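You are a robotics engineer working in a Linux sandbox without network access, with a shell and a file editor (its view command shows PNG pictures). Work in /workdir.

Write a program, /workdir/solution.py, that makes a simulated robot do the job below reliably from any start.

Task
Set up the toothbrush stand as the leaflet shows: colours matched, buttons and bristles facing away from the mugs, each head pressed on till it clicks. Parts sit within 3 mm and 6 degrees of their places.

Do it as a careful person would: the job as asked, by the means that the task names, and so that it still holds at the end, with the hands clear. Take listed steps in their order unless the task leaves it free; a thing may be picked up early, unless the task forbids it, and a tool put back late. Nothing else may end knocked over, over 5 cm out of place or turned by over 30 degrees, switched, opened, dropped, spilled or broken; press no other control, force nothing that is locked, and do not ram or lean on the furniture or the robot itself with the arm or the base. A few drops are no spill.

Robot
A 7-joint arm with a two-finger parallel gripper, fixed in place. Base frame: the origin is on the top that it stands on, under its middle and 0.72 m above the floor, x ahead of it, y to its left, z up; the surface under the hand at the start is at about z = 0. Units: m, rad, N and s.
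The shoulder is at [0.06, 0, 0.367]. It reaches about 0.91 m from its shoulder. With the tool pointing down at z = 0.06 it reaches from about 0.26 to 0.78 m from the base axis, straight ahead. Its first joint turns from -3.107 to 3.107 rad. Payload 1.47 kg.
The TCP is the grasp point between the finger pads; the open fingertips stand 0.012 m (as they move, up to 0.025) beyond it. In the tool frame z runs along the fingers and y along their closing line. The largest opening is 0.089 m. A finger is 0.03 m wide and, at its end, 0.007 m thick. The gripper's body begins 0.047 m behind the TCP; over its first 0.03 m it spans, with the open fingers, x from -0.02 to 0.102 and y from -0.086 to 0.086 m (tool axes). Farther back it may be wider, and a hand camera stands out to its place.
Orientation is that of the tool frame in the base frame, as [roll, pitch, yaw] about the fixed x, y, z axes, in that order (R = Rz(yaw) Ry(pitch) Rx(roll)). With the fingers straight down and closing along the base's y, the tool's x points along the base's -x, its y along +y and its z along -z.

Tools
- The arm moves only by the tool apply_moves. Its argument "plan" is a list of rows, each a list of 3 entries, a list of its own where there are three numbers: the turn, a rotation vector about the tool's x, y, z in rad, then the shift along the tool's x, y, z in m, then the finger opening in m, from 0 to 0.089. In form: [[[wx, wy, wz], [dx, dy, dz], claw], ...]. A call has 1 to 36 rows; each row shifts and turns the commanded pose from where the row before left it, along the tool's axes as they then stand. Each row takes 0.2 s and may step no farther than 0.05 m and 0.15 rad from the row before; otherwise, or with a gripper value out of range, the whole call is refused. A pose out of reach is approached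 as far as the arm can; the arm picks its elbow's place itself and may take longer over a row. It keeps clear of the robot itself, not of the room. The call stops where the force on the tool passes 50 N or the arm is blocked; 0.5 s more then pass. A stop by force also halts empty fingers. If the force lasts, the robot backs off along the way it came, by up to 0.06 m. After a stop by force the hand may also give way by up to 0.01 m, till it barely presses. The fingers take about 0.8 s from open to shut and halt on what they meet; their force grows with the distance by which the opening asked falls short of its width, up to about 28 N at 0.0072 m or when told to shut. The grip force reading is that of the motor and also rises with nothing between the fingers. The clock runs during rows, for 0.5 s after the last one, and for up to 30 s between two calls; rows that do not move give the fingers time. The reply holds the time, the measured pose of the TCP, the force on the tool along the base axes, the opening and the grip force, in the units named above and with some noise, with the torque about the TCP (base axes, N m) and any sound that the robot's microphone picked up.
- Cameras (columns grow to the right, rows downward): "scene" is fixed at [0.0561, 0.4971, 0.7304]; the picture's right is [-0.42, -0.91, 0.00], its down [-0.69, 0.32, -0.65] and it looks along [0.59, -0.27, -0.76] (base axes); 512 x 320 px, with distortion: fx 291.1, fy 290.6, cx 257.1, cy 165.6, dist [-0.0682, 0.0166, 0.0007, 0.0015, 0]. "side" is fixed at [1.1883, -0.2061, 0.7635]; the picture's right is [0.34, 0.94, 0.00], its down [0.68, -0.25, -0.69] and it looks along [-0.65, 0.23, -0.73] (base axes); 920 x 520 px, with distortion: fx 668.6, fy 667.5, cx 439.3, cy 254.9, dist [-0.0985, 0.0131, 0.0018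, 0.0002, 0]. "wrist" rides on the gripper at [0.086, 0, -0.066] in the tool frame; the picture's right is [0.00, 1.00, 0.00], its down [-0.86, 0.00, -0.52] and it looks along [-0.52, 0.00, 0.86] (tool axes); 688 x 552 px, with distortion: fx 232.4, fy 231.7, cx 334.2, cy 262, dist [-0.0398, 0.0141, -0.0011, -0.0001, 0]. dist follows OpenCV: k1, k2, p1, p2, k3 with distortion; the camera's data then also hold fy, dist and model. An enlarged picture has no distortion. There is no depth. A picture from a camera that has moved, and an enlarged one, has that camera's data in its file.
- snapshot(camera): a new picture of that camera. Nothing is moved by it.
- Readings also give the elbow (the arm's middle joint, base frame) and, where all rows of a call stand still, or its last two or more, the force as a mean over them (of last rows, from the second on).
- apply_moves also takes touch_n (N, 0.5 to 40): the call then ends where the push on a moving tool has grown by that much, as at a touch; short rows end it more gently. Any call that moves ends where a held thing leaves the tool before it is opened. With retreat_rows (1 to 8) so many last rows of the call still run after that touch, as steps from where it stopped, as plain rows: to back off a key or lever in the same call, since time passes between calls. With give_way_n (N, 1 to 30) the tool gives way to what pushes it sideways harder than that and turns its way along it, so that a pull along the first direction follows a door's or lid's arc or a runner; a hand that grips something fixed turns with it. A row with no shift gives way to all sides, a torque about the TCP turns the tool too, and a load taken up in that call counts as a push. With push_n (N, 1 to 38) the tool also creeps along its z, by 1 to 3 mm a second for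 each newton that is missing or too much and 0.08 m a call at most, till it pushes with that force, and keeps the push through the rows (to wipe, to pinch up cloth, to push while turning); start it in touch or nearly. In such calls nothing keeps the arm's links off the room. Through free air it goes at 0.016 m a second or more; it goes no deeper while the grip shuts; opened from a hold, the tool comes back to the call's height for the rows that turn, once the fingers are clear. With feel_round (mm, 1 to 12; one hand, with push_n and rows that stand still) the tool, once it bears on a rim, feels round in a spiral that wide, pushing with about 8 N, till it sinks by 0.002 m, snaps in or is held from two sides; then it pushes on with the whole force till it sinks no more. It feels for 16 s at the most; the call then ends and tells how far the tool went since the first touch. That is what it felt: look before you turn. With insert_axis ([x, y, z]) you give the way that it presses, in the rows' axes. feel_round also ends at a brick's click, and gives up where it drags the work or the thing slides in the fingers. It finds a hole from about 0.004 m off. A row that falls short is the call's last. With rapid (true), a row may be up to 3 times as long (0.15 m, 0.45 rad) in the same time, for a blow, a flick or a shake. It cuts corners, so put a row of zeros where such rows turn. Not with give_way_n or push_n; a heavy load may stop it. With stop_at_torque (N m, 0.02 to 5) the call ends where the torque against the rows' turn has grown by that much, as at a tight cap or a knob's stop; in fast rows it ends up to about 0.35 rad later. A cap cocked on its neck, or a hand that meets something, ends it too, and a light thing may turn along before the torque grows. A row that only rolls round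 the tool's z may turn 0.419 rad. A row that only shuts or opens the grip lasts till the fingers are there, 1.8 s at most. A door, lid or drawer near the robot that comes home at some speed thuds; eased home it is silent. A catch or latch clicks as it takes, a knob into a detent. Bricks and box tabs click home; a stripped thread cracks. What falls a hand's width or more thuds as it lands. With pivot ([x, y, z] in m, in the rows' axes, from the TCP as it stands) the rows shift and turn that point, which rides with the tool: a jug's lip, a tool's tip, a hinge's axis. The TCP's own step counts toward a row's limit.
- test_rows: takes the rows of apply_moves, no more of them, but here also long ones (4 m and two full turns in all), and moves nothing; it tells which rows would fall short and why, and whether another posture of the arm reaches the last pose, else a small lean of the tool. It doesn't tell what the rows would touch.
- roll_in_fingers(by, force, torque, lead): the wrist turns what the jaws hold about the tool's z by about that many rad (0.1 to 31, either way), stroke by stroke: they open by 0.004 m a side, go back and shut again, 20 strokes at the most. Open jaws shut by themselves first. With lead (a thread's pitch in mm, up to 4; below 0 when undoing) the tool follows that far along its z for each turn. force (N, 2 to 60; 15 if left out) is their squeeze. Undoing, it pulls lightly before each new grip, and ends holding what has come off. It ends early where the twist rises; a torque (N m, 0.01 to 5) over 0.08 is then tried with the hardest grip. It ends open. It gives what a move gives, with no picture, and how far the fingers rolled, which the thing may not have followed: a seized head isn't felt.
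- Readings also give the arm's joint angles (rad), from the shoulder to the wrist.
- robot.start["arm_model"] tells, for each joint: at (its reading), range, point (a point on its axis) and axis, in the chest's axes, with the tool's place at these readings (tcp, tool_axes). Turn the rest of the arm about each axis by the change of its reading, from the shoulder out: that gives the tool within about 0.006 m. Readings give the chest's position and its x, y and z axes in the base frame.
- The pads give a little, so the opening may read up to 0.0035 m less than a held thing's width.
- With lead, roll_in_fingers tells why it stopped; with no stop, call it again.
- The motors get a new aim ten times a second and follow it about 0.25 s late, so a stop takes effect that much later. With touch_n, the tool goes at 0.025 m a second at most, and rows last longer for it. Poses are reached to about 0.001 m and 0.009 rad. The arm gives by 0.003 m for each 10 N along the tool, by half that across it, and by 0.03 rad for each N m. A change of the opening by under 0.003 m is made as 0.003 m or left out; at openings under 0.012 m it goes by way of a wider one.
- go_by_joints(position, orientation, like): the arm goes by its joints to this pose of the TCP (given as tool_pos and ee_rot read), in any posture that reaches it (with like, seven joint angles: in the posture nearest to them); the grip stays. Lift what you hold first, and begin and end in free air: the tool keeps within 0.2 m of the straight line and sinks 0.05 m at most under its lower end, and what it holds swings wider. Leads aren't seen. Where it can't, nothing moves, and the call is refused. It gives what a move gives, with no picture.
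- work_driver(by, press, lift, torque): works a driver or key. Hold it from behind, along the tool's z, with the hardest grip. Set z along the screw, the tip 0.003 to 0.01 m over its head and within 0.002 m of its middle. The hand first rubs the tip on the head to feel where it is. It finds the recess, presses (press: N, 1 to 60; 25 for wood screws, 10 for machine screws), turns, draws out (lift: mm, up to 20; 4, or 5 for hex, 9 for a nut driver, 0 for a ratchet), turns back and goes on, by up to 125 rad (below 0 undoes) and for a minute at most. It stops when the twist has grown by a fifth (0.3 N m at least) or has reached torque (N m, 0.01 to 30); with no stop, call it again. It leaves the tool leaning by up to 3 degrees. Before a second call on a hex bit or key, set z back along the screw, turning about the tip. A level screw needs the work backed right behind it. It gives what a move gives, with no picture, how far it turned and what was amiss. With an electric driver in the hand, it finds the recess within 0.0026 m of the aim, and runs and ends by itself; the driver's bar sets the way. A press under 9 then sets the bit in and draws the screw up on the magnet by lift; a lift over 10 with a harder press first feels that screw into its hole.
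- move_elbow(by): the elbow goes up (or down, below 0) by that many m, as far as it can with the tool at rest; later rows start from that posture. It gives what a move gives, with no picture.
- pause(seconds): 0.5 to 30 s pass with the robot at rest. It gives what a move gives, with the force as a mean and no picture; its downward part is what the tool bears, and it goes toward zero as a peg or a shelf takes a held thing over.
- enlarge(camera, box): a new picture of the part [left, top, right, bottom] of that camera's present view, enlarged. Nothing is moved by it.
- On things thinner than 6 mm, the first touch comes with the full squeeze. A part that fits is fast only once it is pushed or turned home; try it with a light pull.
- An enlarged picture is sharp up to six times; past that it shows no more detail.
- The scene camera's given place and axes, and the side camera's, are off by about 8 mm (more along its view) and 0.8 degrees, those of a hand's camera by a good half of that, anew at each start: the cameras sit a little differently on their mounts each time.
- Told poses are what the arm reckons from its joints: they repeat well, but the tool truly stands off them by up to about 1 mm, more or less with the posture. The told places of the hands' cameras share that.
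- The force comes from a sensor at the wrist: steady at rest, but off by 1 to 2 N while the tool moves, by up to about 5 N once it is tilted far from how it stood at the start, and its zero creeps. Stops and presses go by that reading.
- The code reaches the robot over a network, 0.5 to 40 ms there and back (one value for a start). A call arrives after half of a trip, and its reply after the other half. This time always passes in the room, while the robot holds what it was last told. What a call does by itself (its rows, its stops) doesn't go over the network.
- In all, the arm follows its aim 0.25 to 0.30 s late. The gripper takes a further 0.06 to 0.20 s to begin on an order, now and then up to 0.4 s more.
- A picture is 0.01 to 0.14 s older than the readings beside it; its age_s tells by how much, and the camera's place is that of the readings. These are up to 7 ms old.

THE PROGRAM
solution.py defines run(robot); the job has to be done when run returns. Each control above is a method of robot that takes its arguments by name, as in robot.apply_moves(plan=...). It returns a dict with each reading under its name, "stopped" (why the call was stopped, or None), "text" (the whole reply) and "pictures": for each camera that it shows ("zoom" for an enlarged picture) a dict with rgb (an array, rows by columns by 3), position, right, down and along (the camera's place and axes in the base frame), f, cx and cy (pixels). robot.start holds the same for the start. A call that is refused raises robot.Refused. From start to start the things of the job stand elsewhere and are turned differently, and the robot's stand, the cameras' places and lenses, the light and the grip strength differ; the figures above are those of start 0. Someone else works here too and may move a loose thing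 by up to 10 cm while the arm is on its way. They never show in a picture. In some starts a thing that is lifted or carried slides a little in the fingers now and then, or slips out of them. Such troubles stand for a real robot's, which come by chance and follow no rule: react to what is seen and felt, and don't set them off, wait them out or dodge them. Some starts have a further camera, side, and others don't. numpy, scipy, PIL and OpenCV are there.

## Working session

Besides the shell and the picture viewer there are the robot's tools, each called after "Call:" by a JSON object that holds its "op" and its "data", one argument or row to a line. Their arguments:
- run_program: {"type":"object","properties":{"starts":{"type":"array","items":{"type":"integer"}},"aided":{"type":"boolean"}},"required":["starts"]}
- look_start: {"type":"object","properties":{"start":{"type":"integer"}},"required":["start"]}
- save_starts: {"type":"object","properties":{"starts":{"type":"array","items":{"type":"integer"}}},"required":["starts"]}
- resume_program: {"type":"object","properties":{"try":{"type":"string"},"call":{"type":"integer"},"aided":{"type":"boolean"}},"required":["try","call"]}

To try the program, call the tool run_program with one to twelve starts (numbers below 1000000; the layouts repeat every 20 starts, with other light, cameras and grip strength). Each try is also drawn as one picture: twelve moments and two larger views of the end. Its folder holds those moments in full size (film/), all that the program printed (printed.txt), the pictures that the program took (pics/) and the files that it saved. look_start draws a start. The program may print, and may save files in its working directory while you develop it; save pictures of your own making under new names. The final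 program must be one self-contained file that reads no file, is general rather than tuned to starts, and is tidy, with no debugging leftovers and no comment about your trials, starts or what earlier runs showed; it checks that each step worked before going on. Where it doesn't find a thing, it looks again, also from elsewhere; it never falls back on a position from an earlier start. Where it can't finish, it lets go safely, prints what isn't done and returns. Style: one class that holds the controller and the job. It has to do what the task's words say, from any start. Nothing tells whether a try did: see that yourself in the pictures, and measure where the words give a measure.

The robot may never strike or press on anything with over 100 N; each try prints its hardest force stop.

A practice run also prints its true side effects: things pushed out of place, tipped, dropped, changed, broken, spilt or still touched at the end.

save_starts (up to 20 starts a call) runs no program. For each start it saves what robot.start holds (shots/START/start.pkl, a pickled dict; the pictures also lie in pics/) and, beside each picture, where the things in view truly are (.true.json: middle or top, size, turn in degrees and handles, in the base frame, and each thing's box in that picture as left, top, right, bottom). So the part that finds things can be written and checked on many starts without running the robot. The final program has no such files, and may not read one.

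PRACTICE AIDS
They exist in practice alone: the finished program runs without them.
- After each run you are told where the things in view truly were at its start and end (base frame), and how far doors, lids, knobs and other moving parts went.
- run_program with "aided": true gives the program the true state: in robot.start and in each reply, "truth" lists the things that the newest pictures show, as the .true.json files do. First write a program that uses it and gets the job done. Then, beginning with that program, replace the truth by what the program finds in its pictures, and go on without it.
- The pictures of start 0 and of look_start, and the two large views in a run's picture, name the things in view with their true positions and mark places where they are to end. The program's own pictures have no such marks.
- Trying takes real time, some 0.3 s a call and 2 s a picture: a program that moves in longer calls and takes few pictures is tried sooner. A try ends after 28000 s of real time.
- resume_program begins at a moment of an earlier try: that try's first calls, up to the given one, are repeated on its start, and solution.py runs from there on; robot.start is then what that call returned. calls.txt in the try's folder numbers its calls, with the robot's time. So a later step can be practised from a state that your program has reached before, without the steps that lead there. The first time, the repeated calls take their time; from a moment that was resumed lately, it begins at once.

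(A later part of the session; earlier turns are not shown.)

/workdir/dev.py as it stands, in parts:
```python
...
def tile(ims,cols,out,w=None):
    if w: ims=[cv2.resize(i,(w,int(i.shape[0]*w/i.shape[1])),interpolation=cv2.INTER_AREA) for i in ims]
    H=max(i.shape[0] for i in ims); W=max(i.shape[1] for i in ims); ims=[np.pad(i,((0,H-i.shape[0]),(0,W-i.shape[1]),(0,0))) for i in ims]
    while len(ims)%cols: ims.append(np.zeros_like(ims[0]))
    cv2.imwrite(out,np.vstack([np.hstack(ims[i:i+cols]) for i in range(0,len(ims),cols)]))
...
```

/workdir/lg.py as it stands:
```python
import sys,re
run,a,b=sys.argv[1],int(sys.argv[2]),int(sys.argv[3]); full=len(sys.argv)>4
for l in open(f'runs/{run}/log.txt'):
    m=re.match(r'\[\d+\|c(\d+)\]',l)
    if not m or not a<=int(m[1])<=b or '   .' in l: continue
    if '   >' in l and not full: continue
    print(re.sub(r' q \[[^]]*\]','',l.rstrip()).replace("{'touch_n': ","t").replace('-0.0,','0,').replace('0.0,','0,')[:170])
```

View /workdir/v/o.png

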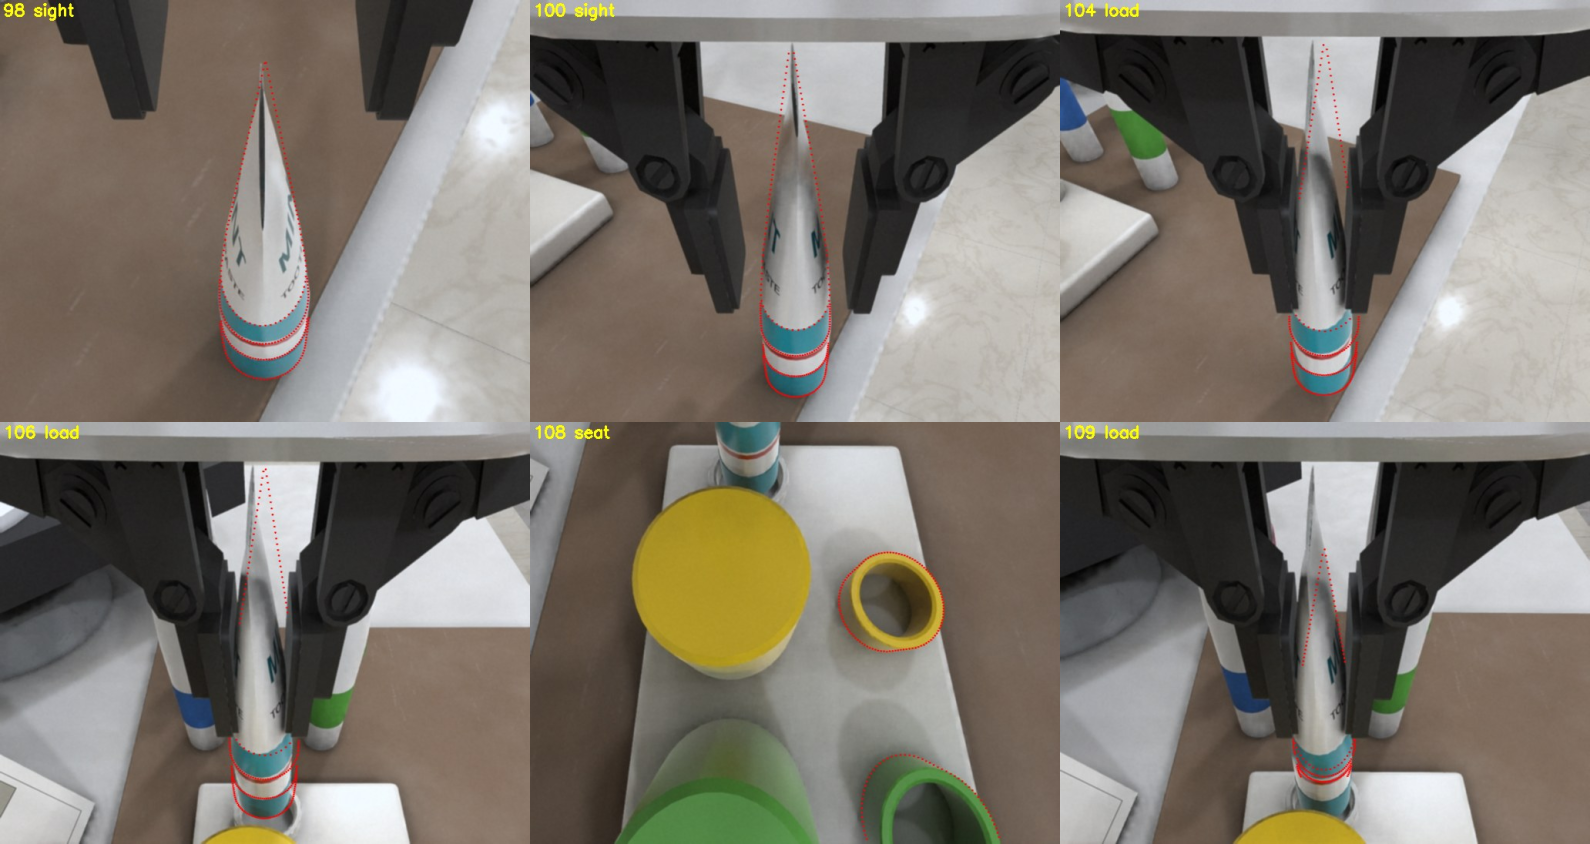

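```bash
cd /workdir && cat dev.py | head -60; ls runs/011_start0/pics | head -12; ls runs/011_start0/pics | wc -l; cat runs/011_start0/pics/$(ls runs/011_start0/pics | grep zoom.json | head -1); nproc; free -g | head -2; du -sh runs
```

```text
import json,glob,time,sys,pickle
exec(open('/workdir/src/a_shapes.py').read()+open('/workdir/src/b_vision.py').read()+open('/workdir/src/c_search.py').read())
np.set_printoptions(precision=4,suppress=True,linewidth=160)
def loadpic(run,n):
    f=[x for x in glob.glob(f'{run}/pics/{n:03d}_*.png') if 'wrist' in x or 'zoom' in x][0]
    d=json.load(open(f[:-3]+'json')); d['rgb']=cv2.imread(f)[:,:,::-1].copy(); return d
def rgb_of(view): return (cv2.cvtColor(view.lab,cv2.COLOR_Lab2BGR)*255).clip(0,255).astype(np.uint8)
def overlay(view,things,others=(),edges=False,flip=True):
    im=rgb_of(view)
    for t in things:
        l=outline(view,t,[o for o in others if o is not t],count=150)
        for p in l.pixels: cv2.circle(im,tuple(np.round(p*16).astype(int)),10,(0,0,255),-1,cv2.LINE_AA,4)
    return im[::-1,::-1].copy() if flip else im
def tile(ims,cols,out,w=None):
    if w: ims=[cv2.resize(i,(w,int(i.shape[0]*w/i.shape[1])),interpolation=cv2.INTER_AREA) for i in ims]
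    H=max(i.shape[0] for i in ims); W=max(i.shape[1] for i in ims); ims=[np.pad(i,((0,H-i.shape[0]),(0,W-i.shape[1]),(0,0))) for i in ims]
    while len(ims)%cols: ims.append(np.zeros_like(ims[0]))
    cv2.imwrite(out,np.vstack([np.hstack(ims[i:i+cols]) for i in range(0,len(ims),cols)]))
def show(p): return f"({p[0,3]*1e3:.2f},{p[1,3]*1e3:.2f},{p[2,3]*1e3:.2f}) yaw {yaw_of(p)/DEG:.1f} tilt {tilt_of(p)/DEG:.1f}"
000_scene.json
000_scene.png
000_side.json
000_side.png
000_wrist.json
000_wrist.png
005_wrist.json
005_wrist.png
008_wrist.json
008_wrist.png
009_zoom.json
009_zoom.png
340
{"position": [0.478, -0.2396, 0.3257], "right": [-0.9985, 0.0544, 0.0015], "down": [0.0473, 0.8547, 0.5171], "along": [0.0268, 0.5164, -0.8559], "f": 563.4, "cx": 351.9, "cy": 349.6, "age_s": 0.045}2
               total        used        free      shared  buff/cache   available
Mem:               3           0           3           0           0           3
1.2G	runs
```

```bash
cd /workdir && python3 lg.py 011_start2 77 96 f; echo; python3 lg.py 011_start8 126 137 f; echo;  python3 lg.py 011_start6 19 24; python3 lg.py 011_start4 39 50
```

```text
[145|c77]   > 19  [0.4564, -0.3514, 0.1252] F [-0.3, 0.2, 0.0] w 0.0681 0.0
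[145|c79] sight pink mug 1.0 0.65 (454.4,-350.2,8.0) yaw 0.1 tilt 0.0 d[-1.5, 0.3, -0.0] r[0, 0, 0.0]
[149|c80]   > 15 t5} [0.4546, -0.3497, 0.0743] F [-0.6, 0.1, 0.0] w 0.0681 0.1
[149|c81] sight pink mug 1.0 0.47 (453.8,-350.6,8.0) yaw 0.1 tilt 0.0 d[-0.6, -0.4, -0.0] r[0, 0, 0.0]
[150|c82]   > 2  [0.4535, -0.3505, 0.0743] F [0, 0.3, 0.2] w 0.0681 0.0
[152|c83]   > 3  [0.4536, -0.3507, 0.0747] F [-0.3, 0.1, 0.4] w 0.0514 28.0
[153|c84]   > 5  [0.4532, -0.3509, 0.0959] F [-0.7, 0.3, -0.4] w 0.0514 27.6
[153|c85] load pink mug 1.73 (454.0,-349.0,28.9) yaw 0.2 tilt 1.0 change d[-1.4, 1.4, 0.3] r[0, -1.0, 0.0]
[155|c86]   > 17  [0.4439, -0.3527, 0.1968] F [-0.4, 0.1, 0.1] w 0.0215 2.0 stopped in row 4: the held thing left the tool; the commanded pose is now the measured one
[155|c86] SETBACK the move was stopped: stopped in row 4: the held thing left the tool; the commanded pose is now the measured one
[157|c87]   > 3  [0.4438, -0.3526, 0.1973] F [-0.3, 0.3, 0.1] w 0.0614 0.0
[158|c88]   > 6  [0.4437, -0.3526, 0.2697] F [-0.3, 0.6, 0.1] w 0.0614 0.0
[163|c89]   > 21  [0.5201, -0.4181, 0.2434] F [-0.3, 0.4, -0.2] w 0.0614 0.1
[167|c91]   > 16  [0.5291, -0.2966, 0.243] F [-0.4, 0, -0.1] w 0.0614 0.1
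[174|c93]   > 28  [0.3983, -0.4406, 0.2427] F [-0.2, 0.3, -0.2] w 0.0614 0.1
[174|c94] search pink mug 1.37 (454.7,-350,6.7) yaw -0.7 tilt 0.0
[174|c94] PLAN pink mug pink 0.1 lean -0.0 heading 30
[177|c95]   > 12  [0.4544, -0.3495, 0.1251] F [-0.2, 0.6, -0.1] w 0.0677 0.1

[228|c126]   > 23  [0.1897, 0.1334, 0.2081] F [0.6, 0, -0.3] w 0.0432 0.0
[228|c128] sight pink handle 0.81 0.76 (188.0,130.7,8.0) yaw 152.3 tilt 0.0 d[-0.1, 1.0, -0.0] r[0, 0, -0.4]
[234|c129]   > 25 t5} [0.189, 0.1343, 0.1196] F [0.3, -0.1, 0.1] w 0.0432 0.1
[234|c130] sight pink handle 0.81 0.66 (188.3,131.6,8.0) yaw 152.0 tilt 0.0 d[0.4, 0.9, -0.0] r[0, 0, -0.3]
[235|c131]   > 2  [0.1904, 0.1367, 0.12] F [0.3, 0, -0.2] w 0.0432 0.1
[236|c132]   > 3  [0.1902, 0.1358, 0.1196] F [0.2, 0.1, -0.1] w 0.0258 27.7
[238|c133]   > 5  [0.1896, 0.136, 0.1411] F [0.4, 0, -1.0] w 0.0258 27.9
[238|c134] load pink handle 1.54 (187.3,130.7,29.1) yaw 151.8 tilt 0.9 change d[-1.1, -0.1, 0.7] r[0.9, 0, -0.1]
[242|c135]   > 28  [0.257, 0.141, 0.3017] F [0.6, 0.3, -0.5] w 0.0 22.4 stopped in row 10: the held thing left the tool; the commanded pose is now the measured one heard:
[242|c135] SETBACK the move was stopped: stopped in row 10: the held thing left the tool; the commanded pose is now the measured one
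[243|c136]   > 3  [0.2571, 0.141, 0.3016] F [0.5, 0.1, -0.5] w 0.0367 0.1
[244|c137]   > 2  [0.2572, 0.141, 0.3016] F [0.4, 0, -0.1] w 0.0367 0.0

[27|c19] cal [-2.05  6.16  2.32] [ 0.02 -0.3   0.16] (486.3,-22.9,26.0) yaw 134.8 tilt 0.0 0.9468749999999999
[27|c19] search blue mug 1.55 (614.3,-296.8,8.0) yaw 2.6 tilt 0.0
[27|c19] search pink mug 1.6 (550.9,-233.5,8.0) yaw 1.1 tilt 0.0
[27|c19] search green mug 1.74 (701.9,30.9,8.0) yaw -2.0 tilt 0.0
[27|c19] search yellow mug 1.69 (615.3,-193.2,8.0) yaw 1.3 tilt 0.0
[27|c19] search blue handle 1.63 (244.2,75.1,8.0) yaw 140.7 tilt 0.0
[27|c19] search pink handle 1.29 (187.8,131.9,8.0) yaw 150.7 tilt 0.0
[27|c19] search green handle 1.64 (304.5,134.9,8.0) yaw 148.2 tilt 0.0
[27|c19] search yellow handle 1.44 (248.0,191.7,8.0) yaw 117.6 tilt 0.0
[27|c19] search blue ring 1.74 (598.3,26.5,8.0) yaw -1.1 tilt 0.0
[27|c19] search pink ring 1.77 (678.4,-136.4,8.0) yaw -5.7 tilt 0.0
[27|c19] search green ring 1.86 (536.1,63.6,8.0) yaw -2.7 tilt 0.0
[27|c19] search yellow ring 1.51 (522.9,169.1,8.0) yaw -1.0 tilt 0.0
[27|c19] search tube 1.53 (377.2,304.4,8.0) yaw 152.9 tilt 0.0
[27|c19] search head 1.49 (636.1,-14.7,8.0) yaw 118.2 tilt 0.0
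[27|c19] search head 1.42 (678.4,-57.3,8.0) yaw 147.9 tilt 0.0
[27|c19] search head 1.34 (720.7,-99.8,8.0) yaw 121.3 tilt 0.0
[27|c19] search head 0.97 (763.2,-142.5,8.0) yaw 156.5 tilt 0.0
[27|c19] PLAN blue mug blue 0.0 lean -0.0 heading 150
[59|c21] GONE yellow mug (615.3,-193.2,8.0) yaw 1.3 tilt 0.0
[59|c21] search yellow mug 1.5 (674.3,-236.7,8.0) yaw -1.2 tilt 0.0
[59|c21] PLAN blue mug blue 0.0 lean -0.0 heading 90
[66|c24] sight blue mug 0.93 0.69 (615.2,-297.0,8.0) yaw 2.6 tilt 0.0 d[0.9, -0.2, 0.0] r[0, 0, -0.0]
[80|c39] placed pink mug 0.95 0.65 (503.1,-59.0,25.2) yaw 14.4 tilt 0.1 d[0.6, -0.1, -0.2] r[0.1, 0.1, -0.9]
[80|c39] RESULT pink mug True False
[80|c39] PLAN blue mug blue 0.0 lean -0.0 heading 45
[86|c41] GONE yellow ring (754.9,-0.9,8.0) yaw -0.3 tilt 0.0
[86|c41] search yellow ring 0.8 None
[86|c41] search yellow ring 0.8 None
[86|c41] PLAN blue mug blue 0.0 lean -0.0 heading 45
[92|c44] sight blue mug 1.0 0.61 (650.7,-263.4,8.0) yaw -1.8 tilt 0.0 d[-2.4, -3.0, -0.0] r[0, 0, -0.0]
[95|c46] sight blue mug 0.72 0.3 (650.8,-263.6,8.0) yaw -1.8 tilt 0.0 d[0.1, -0.2, -0.0] r[0, 0, -0.0]
[99|c49] load blue mug 1.35 (651.7,-264.5,28.5) yaw -1.8 tilt 0.4 change d[-0.5, -1.1, 1.1] r[0.4, -0.3, -0.0]
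```

```bash
cd /workdir && for s in 0 1 2 5 6; do echo == $s; grep "head" runs/011_start$s/log.txt | grep -v "search\|cand\|SETBACK\|GONE" | awk '/PLAN/{printf "\n%s %s %s %s %s %s |",$1,$4,$6,$7,$8,$9} /sight/{printf " s%s",$8} /load/{printf " L%s(%s)",$7,$4} /placed/{printf " P%s(%s)",$8,$5} /RESULT/{printf " %s",$5}'; echo; done
```

```text
== 0

[28|c19] mug 0.2 lean -0.1 heading |
[83|c38] mug 0.0 lean -0.0 heading |
[113|c57] mug 0.1 lean -0.0 heading |
[142|c76] mug 0.1 lean 0.1 heading |
[169|c95] cup lean -0.0 heading 0 |
[203|c115] handle 0.1 lean 0.1 heading |
[238|c134] handle 0.2 lean 0.1 heading |
[271|c153] handle 0.4 lean 0.3 heading |
[291|c161] handle 0.4 lean 0.3 heading |
[329|c181] handle 0.2 lean 0.2 heading |
[366|c200] ring 0.3 lean -0.0 heading |
[405|c219] ring 0.3 lean -0.0 heading |
[440|c238] ring 0.3 lean -0.0 heading |
[474|c258] ring 0.5 lean -0.2 heading |
[506|c277] yellow lean -0.1 heading 60 | s121.1 s120.4 L121.9(1.49) L135.5(1.32) L134.7(1.31) L135.8(1.28) P133.1(0.86) True
[560|c306] green lean -0.0 heading 120 | s148.1 s148.9 L147.4(1.42) L136.2(1.2) L135.3(1.23) L135.4(1.32) L135.5(1.29) L135.5(1.27) L135.8(1.2) L135.0(1.27) P136.8(0.82) True
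[619|c346] blue lean -0.3 heading 45 | s155.5 s155.4 L156.8(1.67) L134.8(1.47) L135.3(1.53) L135.5(1.54) L135.4(1.5) L135.7(1.49) P134.7(0.76) False
[677|c387] pink lean 0.1 heading 120 | s117.7 s118.6 L123.0(1.04) L134.2(1.11) L135.7(1.12) L135.4(1.14) L135.0(1.13) L135.7(1.14) P137.3(0.79) True
== 1

[27|c19] mug 0.0 lean -0.0 heading |
[79|c39] mug 0.0 lean -0.0 heading |
[112|c60] mug 0.1 lean 0.1 heading |
[145|c79] mug 0.2 lean -0.1 heading |
[175|c98] cup lean 0.1 heading 180 |
[205|c118] handle 0.1 lean 0.1 heading |
[240|c137] handle 0.2 lean 0.1 heading |
[274|c157] handle 0.4 lean 0.3 heading |
[311|c177] handle 0.2 lean 0.2 heading |
[348|c197] ring 0.3 lean -0.0 heading |
[391|c217] ring 0.3 lean -0.0 heading |
[430|c237] ring 0.3 lean -0.0 heading |
[461|c256] ring 0.3 lean 0.1 heading |
[494|c276] yellow lean -0.1 heading 60 | s120.9 s120.7 L118.7(1.43) L135.2(1.25) L135.0(1.25) L135.3(1.28) P133.1(0.79) True
[548|c306] green lean -0.0 heading 120 | s148.0 s149.1 L144.7(1.34) L135.3(1.24) L135.5(1.18) L135.0(1.23) P145.8(0.78) True
[602|c339] blue lean -0.3 heading 45 | s156.2 s156.3 L156.8(1.63) L135.4(1.48) L135.5(1.48) L134.8(1.46) P134.1(0.84) True
[649|c369] pink lean 0.1 heading 120 | s117.1 s118.9 L119.4(1.08) L135.1(1.06) L134.8(1.11) L136.1(1.1) L134.7(1.09) L135.1(1.06) L136.3(1.07) L134.9(1.11) P138.7(0.7) True
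== 2

[26|c19] mug 0.0 lean -0.0 heading |
[80|c38] mug 0.1 lean 0.1 heading |
[111|c57] mug 0.1 lean 0.1 heading |
[140|c76] mug 0.1 lean -0.0 heading |
[174|c94] mug 0.1 lean -0.0 heading |
[200|c113] cup lean 0.4 heading 0 |
[240|c139] handle 0.1 lean 0.1 heading |
[274|c158] handle 0.2 lean 0.1 heading |
[307|c177] handle 0.6 lean 0.3 heading |
[327|c185] handle 0.6 lean 0.3 heading |
[366|c205] handle 0.5 lean 0.3 heading |
[404|c225] ring 0.3 lean -0.0 heading |
[513|c286] ring 0.3 lean -0.0 heading |
[589|c333] ring 0.3 lean 0.1 heading |
[623|c352] ring 0.3 lean 0.1 heading |
[656|c372] green lean -0.0 heading 60 | s75.0 s73.8 L73.6(1.0) L90.6(1.07) L90.1(1.08) L89.6(1.03) P81.2(0.85) True
[714|c405] pink lean -0.0 heading 120 | s103.3 s104.4 L104.0(1.26) L89.8(1.25) L89.6(1.18) L90.2(1.2) L89.5(1.21) L90.2(1.2) P91.6(0.78) True
[768|c440] blue lean 0.1 heading 60 |
[789|c448] blue lean 0.1 heading 60 | s72.5 s70.9
[818|c460] blue lean 0.1 heading 60 | s73.1 s72.0
[846|c472] blue lean 0.1 heading 60 | s73.2 s71.9
[874|c484] blue lean -0.0 heading 120 | s110.3 s111.7 L112.0(1.19) L89.5(1.27) L89.3(1.23) L90.0(1.22) L89.9(1.2) L90.0(1.22) L90.0(1.23) L90.0(1.2) P96.0(0.77) True
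== 5

[27|c19] mug 0.0 lean -0.0 heading |
[80|c39] mug 0.0 lean 0.1 heading |
[111|c58] mug 0.1 lean -0.0 heading |
[139|c77] mug 0.1 lean 0.1 heading |
[168|c96] cup lean 0.1 heading 180 |
[258|c157] handle 0.1 lean 0.1 heading |
[297|c177] handle 0.2 lean 0.1 heading |
[334|c196] handle 0.1 lean 0.1 heading |
[367|c215] handle 0.2 lean 0.1 heading |
[398|c234] ring 0.3 lean -0.0 heading |
[443|c253] ring 0.3 lean 0.1 heading |
[485|c273] ring 0.9 lean 0.4 heading |
[521|c292] ring 1.6 lean 0.4 heading |
[584|c332] green lean -0.0 heading 60 | s120.8 s119.5 L121.1(1.23) L134.3(1.17) L136.5(1.23) L134.9(1.15) P125.1(0.82) True
[644|c367] yellow lean -0.0 heading 60 |
[667|c375] yellow lean -0.0 heading 60 | s118.2 s116.8 L116.7(1.27) L134.6(1.16) L136.4(1.21) L133.9(1.17) P132.6(0.77) True
[715|c404] pink lean -0.1 heading 90 | s155.5 s155.3 L154.9(1.31) L135.9(1.39) L133.5(1.28) L135.5(1.29) P135.5(0.83) True
[763|c434] blue lean -0.0 heading 120 | s148.0 s149.1 L147.8(1.36) L134.9(1.2) L135.0(1.16) L135.1(1.24) P136.5(0.79) True
== 6

[27|c19] mug 0.0 lean -0.0 heading |
[59|c21] mug 0.0 lean -0.0 heading |
[88|c40] mug 0.1 lean 0.1 heading |
[121|c59] mug 0.0 lean -0.0 heading |
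[148|c78] mug 0.1 lean 0.1 heading |
[180|c97] cup lean 0.1 heading 0 |
[235|c137] handle 0.1 lean 0.1 heading |
[255|c145] handle 0.1 lean 0.1 heading |
[291|c164] handle 0.1 lean 0.1 heading |
[325|c183] handle 0.5 lean 0.3 heading |
[363|c203] handle 0.4 lean 0.2 heading |
[398|c222] ring 0.3 lean -0.0 heading |
[438|c241] ring 0.3 lean -0.0 heading |
[480|c261] ring 0.3 lean -0.0 heading |
[514|c281] ring 0.3 lean 0.1 heading |
[550|c300] yellow lean -0.0 heading 60 | s120.7 s120.3 L115.0(1.06) L134.4(1.16) L134.9(1.14) L134.8(1.16) L135.1(1.15) L134.5(1.07) P134.0(0.81) True
[608|c334] green lean -0.0 heading 120 | s148.0 s148.7 L145.0(1.29) L134.9(1.36) L134.7(1.21) L135.3(1.29) L135.1(1.24) L135.3(1.27) L134.5(1.21) L135.2(1.26) L134.8(1.21) L135.0(1.22) L135.2(1.26) L135.2(1.23) L134.9(1.19) L135.0(1.25)
[687|c391] blue lean -0.0 heading 90 | s117.8 s117.5 L114.6(1.21) L135.0(1.19) L134.6(1.14) L135.8(1.2) P134.5(0.77) True
[744|c427] pink lean -0.2 heading 60 | s155.2 s155.6 L154.3(1.4) L133.2(1.22) L135.1(1.23) L134.6(1.2) P133.6(0.86) True
```

```bash
cd /workdir && python3 lg.py 011_start1 277 310 f | cut -c1-150
```

```text
[506|c277]   > 16  [0.7557, -0.1347, 0.1298] F [0.1, 0.1, -0.2] w 0.0297 0.1
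[506|c279] sight head 0.63 0.85 (756.8,-135.3,8.0) yaw 120.9 tilt 0.0 d[-0.5, -1.1, 0.0] r[0, 0, -0.8]
[512|c280]   > 25 t5} [0.7548, -0.1354, 0.0438] F [0.3, 0.4, -0.2] w 0.0297 0.0
[512|c281] sight head 0.81 0.66 (757.1,-135.2,8.0) yaw 120.7 tilt 0.0 d[0.3, 0.1, -0.0] r[0, 0, -0.2]
[513|c282]   > 2  [0.7548, -0.1354, 0.0427] F [0.5, 0.4, -0.4] w 0.0297 0.1
[514|c283]   > 3  [0.7549, -0.135, 0.0429] F [0.4, 1.3, 0.1] w 0.0136 27.6
[516|c284]   > 7  [0.7547, -0.1355, 0.0776] F [0.3, 0.2, -0.5] w 0.0136 27.9
[516|c285] load head 1.43 (756.9,-136.2,42.2) yaw 118.7 tilt 0.9 change d[-0.1, 0.4, 0.5] r[0.3, 0.8, 2.0]
[524|c286]   > 27  [0.4447, 0.016, 0.2334] F [0.5, 0.2, -0.2] w 0.0136 27.5
[524|c287] load head 1.25 (446.5,15.5,197.7) yaw 135.2 tilt 0.2 change d[-0.3, 0.2, 0.3] r[0, -0.1, 0.1]
[526|c288]   > 5  [0.4454, 0.0152, 0.2173] F [0.2, 0.2, -0.3] w 0.0136 28.1
[526|c289] seat yellow handle 0.74 0.72 (447.1,15.6,25.1) yaw 135.0 tilt 0.2 change d[0, -0.1, -0.2] r[-0.1, -0.1, -0.2]
[526|c290] load head 1.25 (447.2,14.7,182.1) yaw 135.0 tilt 0.2 change d[0, 0, -0.5] r[0, 0.1, 0.2]
[528|c291]   > 3  [0.444, 0.0164, 0.2141] F [0.2, 0.2, -0.5] w 0.0136 28.4
[529|c292]   > 6 t4} [0.4452, 0.0162, 0.2104] F [0.2, 0.3, -0.2] w 0.0136 28.0
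[529|c292] entry d[0.4, 0.2, -0.9] r[0.1, 0.1, -0.2]
[532|c293]   > 23 t4} [0.4459, 0.0164, 0.2058] F [0.1, 0.5, 1.5] w 0.0136 27.5 stopped in row 8: TOUCH
[532|c293] down d[1.1, 0.4, 13.5] r[0.1, 0, 0.3]
[532|c294] load head 1.28 (447.7,15.5,170.3) yaw 135.3 tilt 0.3 change d[-0.1, 0.4, 0.3] r[0, 0.1, 0.2]
[534|c295]   > 4  [0.4451, 0.016, 0.2052] F [0.7, 0.2, 4.0] w 0.0136 27.8
[534|c295] press [0.7 0.2 4. ] d[0.3, -0.3, 12.6] r[-0.4, -0.2, -0.4]
[535|c296]   > 3  [0.4454, 0.0162, 0.2044] F [0.6, 0.4, 6.3] w 0.0136 27.9
[535|c296] press [0.6 0.4 6.3] d[0.6, -0.1, 11.8] r[0.2, -0.1, 0.1]
[536|c297]   > 3  [0.4445, 0.0163, 0.1997] F [0.8, 0.1, 3.2] w 0.0136 27.8
[536|c297] press [0.8 0.1 3.2] d[-0.3, 0, 7.1] r[0.2, 0, 0.1]
[537|c298]   > 3  [0.4449, 0.0166, 0.199] F [0.6, 0, 5.2] w 0.0136 27.6
[537|c298] press [0.6 0.  5.2] d[0.1, 0.3, 6.4] r[-0.2, -0.1, -0.1]
[538|c299]   > 3  [0.446, 0.0164, 0.1986] F [-0.1, 0.7, 8.4] w 0.0136 27.7
[538|c299] press [-0.1  0.7  8.4] d[1.2, 0.1, 6.0] r[-0.2, -0.3, -0.1]
[539|c300]   > 4  [0.4462, 0.0163, 0.1978] F [0.2, 0.4, 11.5] w 0.0136 27.6
[539|c300] press [ 0.2  0.4 11.5] d[1.4, 0, 5.2] r[-0.1, 0.1, -0.1]
[541|c301]   > 4  [0.4455, 0.0159, 0.1971] F [0.2, 0.5, 14.8] w 0.0136 27.4
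[541|c301] press [ 0.2  0.5 14.8] d[0.7, -0.4, 4.5] r[0.1, -0.4, 0.5]
[542|c302]   > 4  [0.4459, 0.0165, 0.1965] F [0.3, 0.3, 18.2] w 0.0136 27.9
[542|c302] press [ 0.3  0.3 18.2] d[1.1, 0.2, 3.9] r[0.2, -0.3, -0.2]
[543|c303]   > 4  [0.4444, 0.0162, 0.1923] F [1.0, 0.2, 14.8] w 0.0136 27.9  heard: snap
[543|c303] press [ 1.   0.2 14.8] d[-0.4, -0.1, -0.3] r[-0.2, 0.5, -0.2]
[546|c304]   > 3  [0.4444, 0.0162, 0.1929] F [0.3, 0.3, -0.1] w 0.0347 0.0
[548|c305]   > 10  [0.4406, 0.0163, 0.271] F [-0.1, 0.2, -0.2] w 0.0347 0.1
[548|c306] placed head 0.53 0.79 (447.4,15.4,157.7) yaw 133.1 tilt 0.3 d[0.7, 0, 0.6] r[0.1, 0, -2.1]
[548|c306] RESULT head True True
[548|c306] PLAN head green 0.1 lean -0.0 heading 120
[558|c307]   > 24  [0.7149, -0.0905, 0.1291] F [0.4, 0.3, -0.4] w 0.0308 0.0
[558|c309] sight head 0.78 0.85 (714.7,-92.5,8.0) yaw 148.0 tilt 0.0 d[-0.2, -0.6, -0.0] r[0, 0, -2.2]
[564|c310]   > 24 t5} [0.715, -0.093, 0.0424] F [0.3, 0.2, 0.1] w 0.0308 0.0
```

```bash
cd /workdir && python3 lg.py 011_start1 309 339 f | grep -v "press \[" | cut -c1-130; ls runs/011_start1/d3[0-3]*.jpg | tr '\n' ' '
```

```text
[558|c309] sight head 0.78 0.85 (714.7,-92.5,8.0) yaw 148.0 tilt 0.0 d[-0.2, -0.6, -0.0] r[0, 0, -2.2]
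[564|c310]   > 24 t5} [0.715, -0.093, 0.0424] F [0.3, 0.2, 0.1] w 0.0308 0.0
[564|c311] sight head 0.87 0.65 (714.7,-91.7,8.0) yaw 149.1 tilt 0.0 d[0, 0.9, -0.0] r[0, 0, 1.1]
[565|c312]   > 2  [0.715, -0.0917, 0.043] F [0.5, 0, 0.0] w 0.0308 0.0
[566|c313]   > 3  [0.7147, -0.0918, 0.0429] F [-0.8, 0, -0.2] w 0.014 27.8
[568|c314]   > 7  [0.715, -0.0919, 0.0776] F [0.4, 0.2, -0.3] w 0.014 27.5
[568|c315] load head 1.34 (715.7,-92.8,41.8) yaw 144.7 tilt 2.2 change d[-1.0, 0.7, 0.9] r[-0.9, 2.0, 4.4]
[574|c316]   > 22  [0.4991, -0.0311, 0.2341] F [0.1, 0.1, -0.2] w 0.014 27.8
[574|c317] load head 1.24 (498.8,-33.4,198.2) yaw 135.3 tilt 0.1 change d[-0.1, 0, 0.2] r[-0.1, 0.2, 0.0]
[576|c318]   > 5  [0.4984, -0.0322, 0.2186] F [0.4, 0.2, -0.3] w 0.014 27.9
[576|c319] seat green handle 0.8 0.77 (498.2,-33.9,25.1) yaw 135.1 tilt 0.2 change d[-0.1, 0.1, -0.2] r[0.1, 0, -0.0]
[576|c320] load head 1.18 (498.2,-34.2,182.5) yaw 135.5 tilt 0.1 change d[0.3, 0, 0.2] r[0, 0, -0.3]
[578|c321]   > 3  [0.499, -0.0322, 0.2151] F [0.2, -0.1, -0.3] w 0.014 28.2
[580|c322]   > 6 t4} [0.4986, -0.0322, 0.2111] F [0.3, 0, -0.4] w 0.014 28.4
[580|c322] entry d[0, 0, -1.2] r[-0.1, -0.1, -0.2]
[582|c323]   > 22 t4} [0.4993, -0.0321, 0.2064] F [0.2, 0.2, 0.8] w 0.014 28.2 stopped in row 9: TOUCH
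[582|c323] down d[0.7, 0.1, 13.1] r[-0.1, -0.1, -0.2]
[582|c324] load head 1.23 (499.0,-34.2,170.3) yaw 135.0 tilt 0.1 change d[-0.1, 0, -0.0] r[0.1, 0.1, -0.0]
[584|c325]   > 3  [0.4986, -0.0322, 0.2056] F [0.5, 0.2, 4.1] w 0.014 27.6
[585|c326]   > 3  [0.4993, -0.0318, 0.205] F [0, 0.3, 6.3] w 0.014 27.6
[586|c327]   > 4  [0.4991, -0.0326, 0.2041] F [0, 0.6, 9.2] w 0.014 27.6
[587|c328]   > 3  [0.4979, -0.0322, 0.1991] F [0.9, 0.3, 4.9] w 0.014 27.9
[589|c329]   > 4  [0.499, -0.0319, 0.1989] F [0.1, 0.4, 8.0] w 0.014 27.6
[590|c330]   > 3  [0.4997, -0.0318, 0.1984] F [-0.2, 0.3, 11.3] w 0.014 27.7
[591|c331]   > 4  [0.4996, -0.0323, 0.1979] F [-0.5, 1.2, 14.6] w 0.014 27.8
[592|c332]   > 4  [0.4996, -0.0321, 0.1971] F [-0.4, 0.5, 17.6] w 0.014 27.7
[594|c333]   > 4  [0.4995, -0.0323, 0.1962] F [-0.4, 0.6, 20.2] w 0.014 27.9
[595|c334]   > 4  [0.4987, -0.0319, 0.1945] F [0.8, 0.1, 20.2] w 0.0136 28.0
[596|c335]   > 3  [0.4992, -0.0321, 0.1942] F [0, 0.5, 24.4] w 0.0131 27.7
[597|c336]   > 3  [0.4987, -0.0322, 0.1893] F [1.2, 0.3, 20.4] w 0.0136 27.8  heard: snap
[600|c337]   > 3  [0.4987, -0.0323, 0.1899] F [0.4, 0.2, -0.1] w 0.0347 0.1
[602|c338]   > 10  [0.4942, -0.0325, 0.2664] F [0.3, 0.2, -0.2] w 0.0347 0.0
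[602|c339] placed head 0.66 0.78 (498.0,-34.4,157.2) yaw 145.8 tilt 0.7 d[-0.3, -0.2, 0.0] r[0.2, 0.5, 10.6]
[602|c339] RESULT head True True
[602|c339] PLAN head blue 0.8 lean -0.3 heading 45
runs/011_start1/d306.jpg runs/011_start1/d309.jpg runs/011_start1/d311.jpg runs/011_start1/d315.jpg runs/011_start1/d317.jpg runs/011_start1/d319.jpg runs/011_start1/d320.jpg runs/011_start1/d324.jpg runs/011_start1/d339.jpg 
```

```bash
cd /workdir && python3 lg.py 011_start7 216 266 | cut -c1-140 | head -32; python3 lg.py 011_start4 236 255 | cut -c1-140| head -14;  python3 lg.py 011_start8 252 275 | cut -c1-140 | head -16
```

```text
[401|c218] sight pink ring 1.0 0.85 (547.5,134.3,8.0) yaw -6.6 tilt 0.0 d[-1.9, -0.4, 0.0] r[0, 0, 0.0]
[404|c220] sight pink ring 1.0 0.65 (547.4,133.9,8.0) yaw -6.6 tilt 0.0 d[-0.1, -0.4, -0.0] r[0, 0, -0.0]
[408|c223] load pink ring 1.55 (547.0,134.5,29.8) yaw -6.6 tilt 0.5 change d[-0.1, 0.9, 0.2] r[0.1, -0.5, 0.0]
[414|c225] load pink ring 1.07 (546.3,-84.1,196.8) yaw -30.0 tilt 14.0 change d[0.4, 0.4, 1.9] r[-0.5, 14.3, -0.1]
[416|c227] seat pink handle 0.47 0.65 (546.2,-82.3,24.8) yaw 134.2 tilt 0.2 change d[-1.1, 1.5, -0.3] r[-0.2, 0.3, -0.1]
[416|c228] load pink ring 1.6 (547.6,-84.9,184.1) yaw -30.2 tilt 11.8 change d[-0.1, -0.3, -2.5] r[0.2, -12.0, 0.0]
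[419|c230] entry d[-0.4, 0.1, -2.0] r[0.3, -0.1, 0.1]
[424|c231] down d[-0.4, 0.4, 11.6] r[0.3, -0.1, 0.1]
[424|c232] load pink ring 0.94 (545.3,-81.6,156.0) yaw -30.2 tilt 14.0 change d[0.5, 0.5, 2.3] r[-0.5, 14.1, -0.1]
[426|c234] seat pink handle 0.61 0.7 (545.9,-82.3,24.6) yaw 131.7 tilt 0.3 change d[-0.3, -0.1, -0.1] r[-0.1, 0.1, -2.5]
[426|c235] load pink ring 1.59 (545.9,-82.5,184.3) yaw -30.0 tilt 12.6 change d[0, -0.5, -2.8] r[0.4, -13.2, 0.0]
[430|c237] entry d[0.5, 0, -1.2] r[-0.1, 0.1, -0.1]
[434|c238] down d[0.8, 0.8, 12.6] r[0.4, -0.2, -0.0]
[434|c239] load pink ring 0.91 (546.3,-80.7,157.3) yaw -30.3 tilt 14.1 change d[0.5, 0.8, 1.9] r[-0.3, 14.3, -0.0]
[437|c241] seat pink handle 0.64 0.74 (545.9,-82.2,24.6) yaw 132.4 tilt 0.7 change d[0.1, 0.2, -0.1] r[-0.3, 0.3, 0.7]
[437|c242] load pink ring 1.62 (546.9,-81.4,183.0) yaw -30.4 tilt 13.4 change d[-0.3, -0.7, -1.9] r[0.4, -13.6, -0.0]
[440|c244] entry d[-0.7, -1.1, -1.7] r[0.2, -0.4, -0.1]
[445|c245] down d[0.1, -0.2, 12.4] r[0.2, -0.3, -0.1]
[445|c246] load pink ring 0.91 (546.2,-81.3,157.5) yaw -30.4 tilt 14.3 change d[0.8, 0.6, 1.5] r[-0.3, 13.9, -0.0]
[447|c248] seat pink handle 0.69 0.73 (545.8,-82.2,24.5) yaw 132.6 tilt 0.5 change d[-0.1, 0, -0.0] r[0.2, -0.1, 0.2]
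[447|c249] load pink ring 1.67 (546.9,-80.5,183.7) yaw -30.4 tilt 12.1 change d[-0.7, -0.7, -1.9] r[0.4, -13.1, 0.0]
[450|c251] entry d[1.4, 0.6, 2.4] r[0, 0.2, -0.1]
[450|c251] down d[1.4, 0.6, 31.4] r[0, 0.2, -0.1]
[450|c252] load pink ring 0.98 (547.3,-80.2,175.5) yaw -30.3 tilt 10.9 change d[0, 0.8, 2.4] r[-0.4, 10.3, -0.0]
[452|c254] seat pink handle 0.51 0.67 (545.9,-82.2,24.5) yaw 132.2 tilt 0.4 change d[0.1, 0, -0.1] r[0.1, -0.1, -0.4]
[452|c255] load pink ring 1.52 (546.8,-82.3,184.0) yaw -30.3 tilt 10.7 change d[-0.3, -0.3, -1.9] r[0.2, -11.3, -0.0]
[455|c257] entry d[-1.0, 0.4, -2.2] r[0.4, 0, 0.0]
[460|c258] down d[-0.7, 0.9, 12.4] r[-0.1, 0, 0.1]
[460|c259] load pink ring 0.87 (544.8,-80.8,157.2) yaw -30.2 tilt 13.6 change d[0.6, 0.7, 1.7] r[-0.6, 13.2, -0.1]
[462|c261] seat pink handle 0.62 0.75 (546.0,-82.0,24.4) yaw 132.1 tilt 0.5 change d[0.1, 0.2, -0.1] r[-0.1, 0, -0.1]
[462|c262] load pink ring 1.57 (546.8,-81.4,183.5) yaw -30.2 tilt 12.3 change d[-0.7, -0.6, -1.7] r[0.4, -12.4, -0.0]
[466|c264] entry d[0.2, -0.5, -2.2] r[0.1, 0.4, -0.0]
[434|c236] load pink ring 1.31 (547.6,-11.4,157.4) yaw 15.4 tilt 0.4 change d[0, -0.1, 0.4] r[-0.2, -0.7, -0.0]
[436|c238] seat pink handle 0.36 0.52 (547.8,-12.4,24.3) yaw 138.6 tilt 0.2 change d[0.8, -1.0, -0.1] r[0.1, 0, 5.2]
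[436|c239] load pink ring 1.41 (546.7,-11.4,180.7) yaw 15.4 tilt 0.7 change d[-0.1, -0.2, 0.3] r[-0.1, -0.2, -0.0]
[440|c241] entry d[-0.2, -0.2, -0.4] r[-0.3, 0, 0.0]
[444|c242] down d[0.4, -0.6, 10.4] r[0.2, 0.1, 0.1]
[444|c243] load pink ring 1.14 (547.5,-11.7,157.0) yaw 15.5 tilt 0.6 change d[-0.3, -0.1, -0.2] r[0.1, -0.4, -0.0]
[447|c245] seat pink handle 0.34 0.52 (547.9,-12.1,24.2) yaw 135.7 tilt 0.5 change d[0.8, -0.7, -0.2] r[0.4, -0.1, 2.3]
[447|c246] load pink ring 1.31 (546.4,-11.5,181.0) yaw 15.5 tilt 0.4 change d[0.2, -0.1, 0.3] r[-0.2, 0.4, 0.0]
[450|c248] entry d[-1.1, -0.8, -1.4] r[0.2, 0, 0.0]
[454|c249] down d[-0.2, -1.2, 10.3] r[0.2, 0, 0.0]
[454|c250] load pink ring 1.26 (546.3,-12.1,157.1) yaw 15.4 tilt 0.2 change d[-0.3, 0.4, -0.3] r[0, 0, 0.0]
[457|c252] seat pink handle 0.36 0.53 (547.8,-12.2,24.3) yaw 136.0 tilt 0.3 change d[0.8, -0.8, -0.2] r[0.3, 0, 2.6]
[457|c253] load pink ring 1.31 (546.7,-11.4,181.6) yaw 15.0 tilt 0.1 change d[0.1, -0.3, 0.0] r[-0.1, 0.2, 0.0]
[460|c255] entry d[0.1, 0.8, -1.5] r[0.1, -0.4, 0.0]
[462|c252] load green ring 1.2 (461.2,2.8,197.4) yaw -14.6 tilt 6.3 change d[-0.5, -0.1, 1.2] r[0.2, 6.2, 0.0]
[464|c254] seat green handle 0.8 0.83 (461.9,2.4,24.8) yaw 135.4 tilt 0.2 change d[-0.1, 0.2, -0.3] r[0, 0, 0.0]
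[464|c255] load green ring 1.28 (461.4,1.3,181.3) yaw -15.3 tilt 0.6 change d[-0.6, -0.3, 0.8] r[0.4, -0.6, -0.0]
[467|c257] entry d[0.2, 0.1, -1.5] r[0.2, -0.3, 0.0]
[472|c258] down d[0.6, 0.4, 8.8] r[0.2, -0.3, 0.0]
[472|c259] load green ring 1.14 (461.9,2.6,155.5) yaw -15.1 tilt 1.7 change d[-0.2, -0.1, 0.1] r[0.6, -2.1, -0.0]
[475|c261] seat green handle 0.81 0.88 (462.0,2.2,24.8) yaw 135.4 tilt 0.4 change d[0.1, -0.2, -0.0] r[0.1, -0.1, -0.0]
[475|c262] load green ring 1.28 (461.0,1.1,180.9) yaw -15.2 tilt 1.0 change d[-0.6, 0.2, 0.9] r[0.3, 1.0, 0.0]
[478|c264] entry d[0.8, -0.6, -2.1] r[0, 0.2, -0.2]
[483|c265] down d[0.9, 1.5, 8.5] r[0.1, -0.1, -0.2]
[483|c266] load green ring 1.16 (462.1,3.2,155.2) yaw -15.0 tilt 0.6 change d[-0.2, 0.1, 0.2] r[0, -1.1, 0.0]
[486|c268] seat green handle 0.78 0.85 (462.0,2.2,24.8) yaw 135.4 tilt 0.3 change d[0, 0, -0.0] r[0, 0, 0.0]
[486|c269] load green ring 1.46 (460.7,1.1,182.0) yaw -14.5 tilt 2.9 change d[-0.1, -0.2, -0.7] r[0, 3.0, 0.0]
[489|c271] entry d[0.7, 0.2, -1.6] r[0, 0, -0.1]
[490|c272] down d[1.2, 0.2, 26.4] r[0, 0, -0.1]
[490|c273] load green ring 1.43 (462.8,2.2,173.7) yaw -15.0 tilt 0.9 change d[0, 0, -0.6] r[0.1, 0.5, -0.0]
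```

```bash
cd /workdir && cat > ds.py <<'E'
import sys,cv2,numpy as np
from dev import tile
ims=[]; run=None
for a in sys.argv[3:]:
    if 'start' in a: run=a
    else: ims.append(cv2.imread(f'runs/{run}/d{int(a):03d}.jpg'))
tile(ims,int(sys.argv[1]),'v/o.png',int(sys.argv[2]))
E
python3 ds.py 4 400 011_start7 223 225 227 232 011_start4 238 239 243 245 011_start8 252 254 255 259
```

```text
(no output)
```

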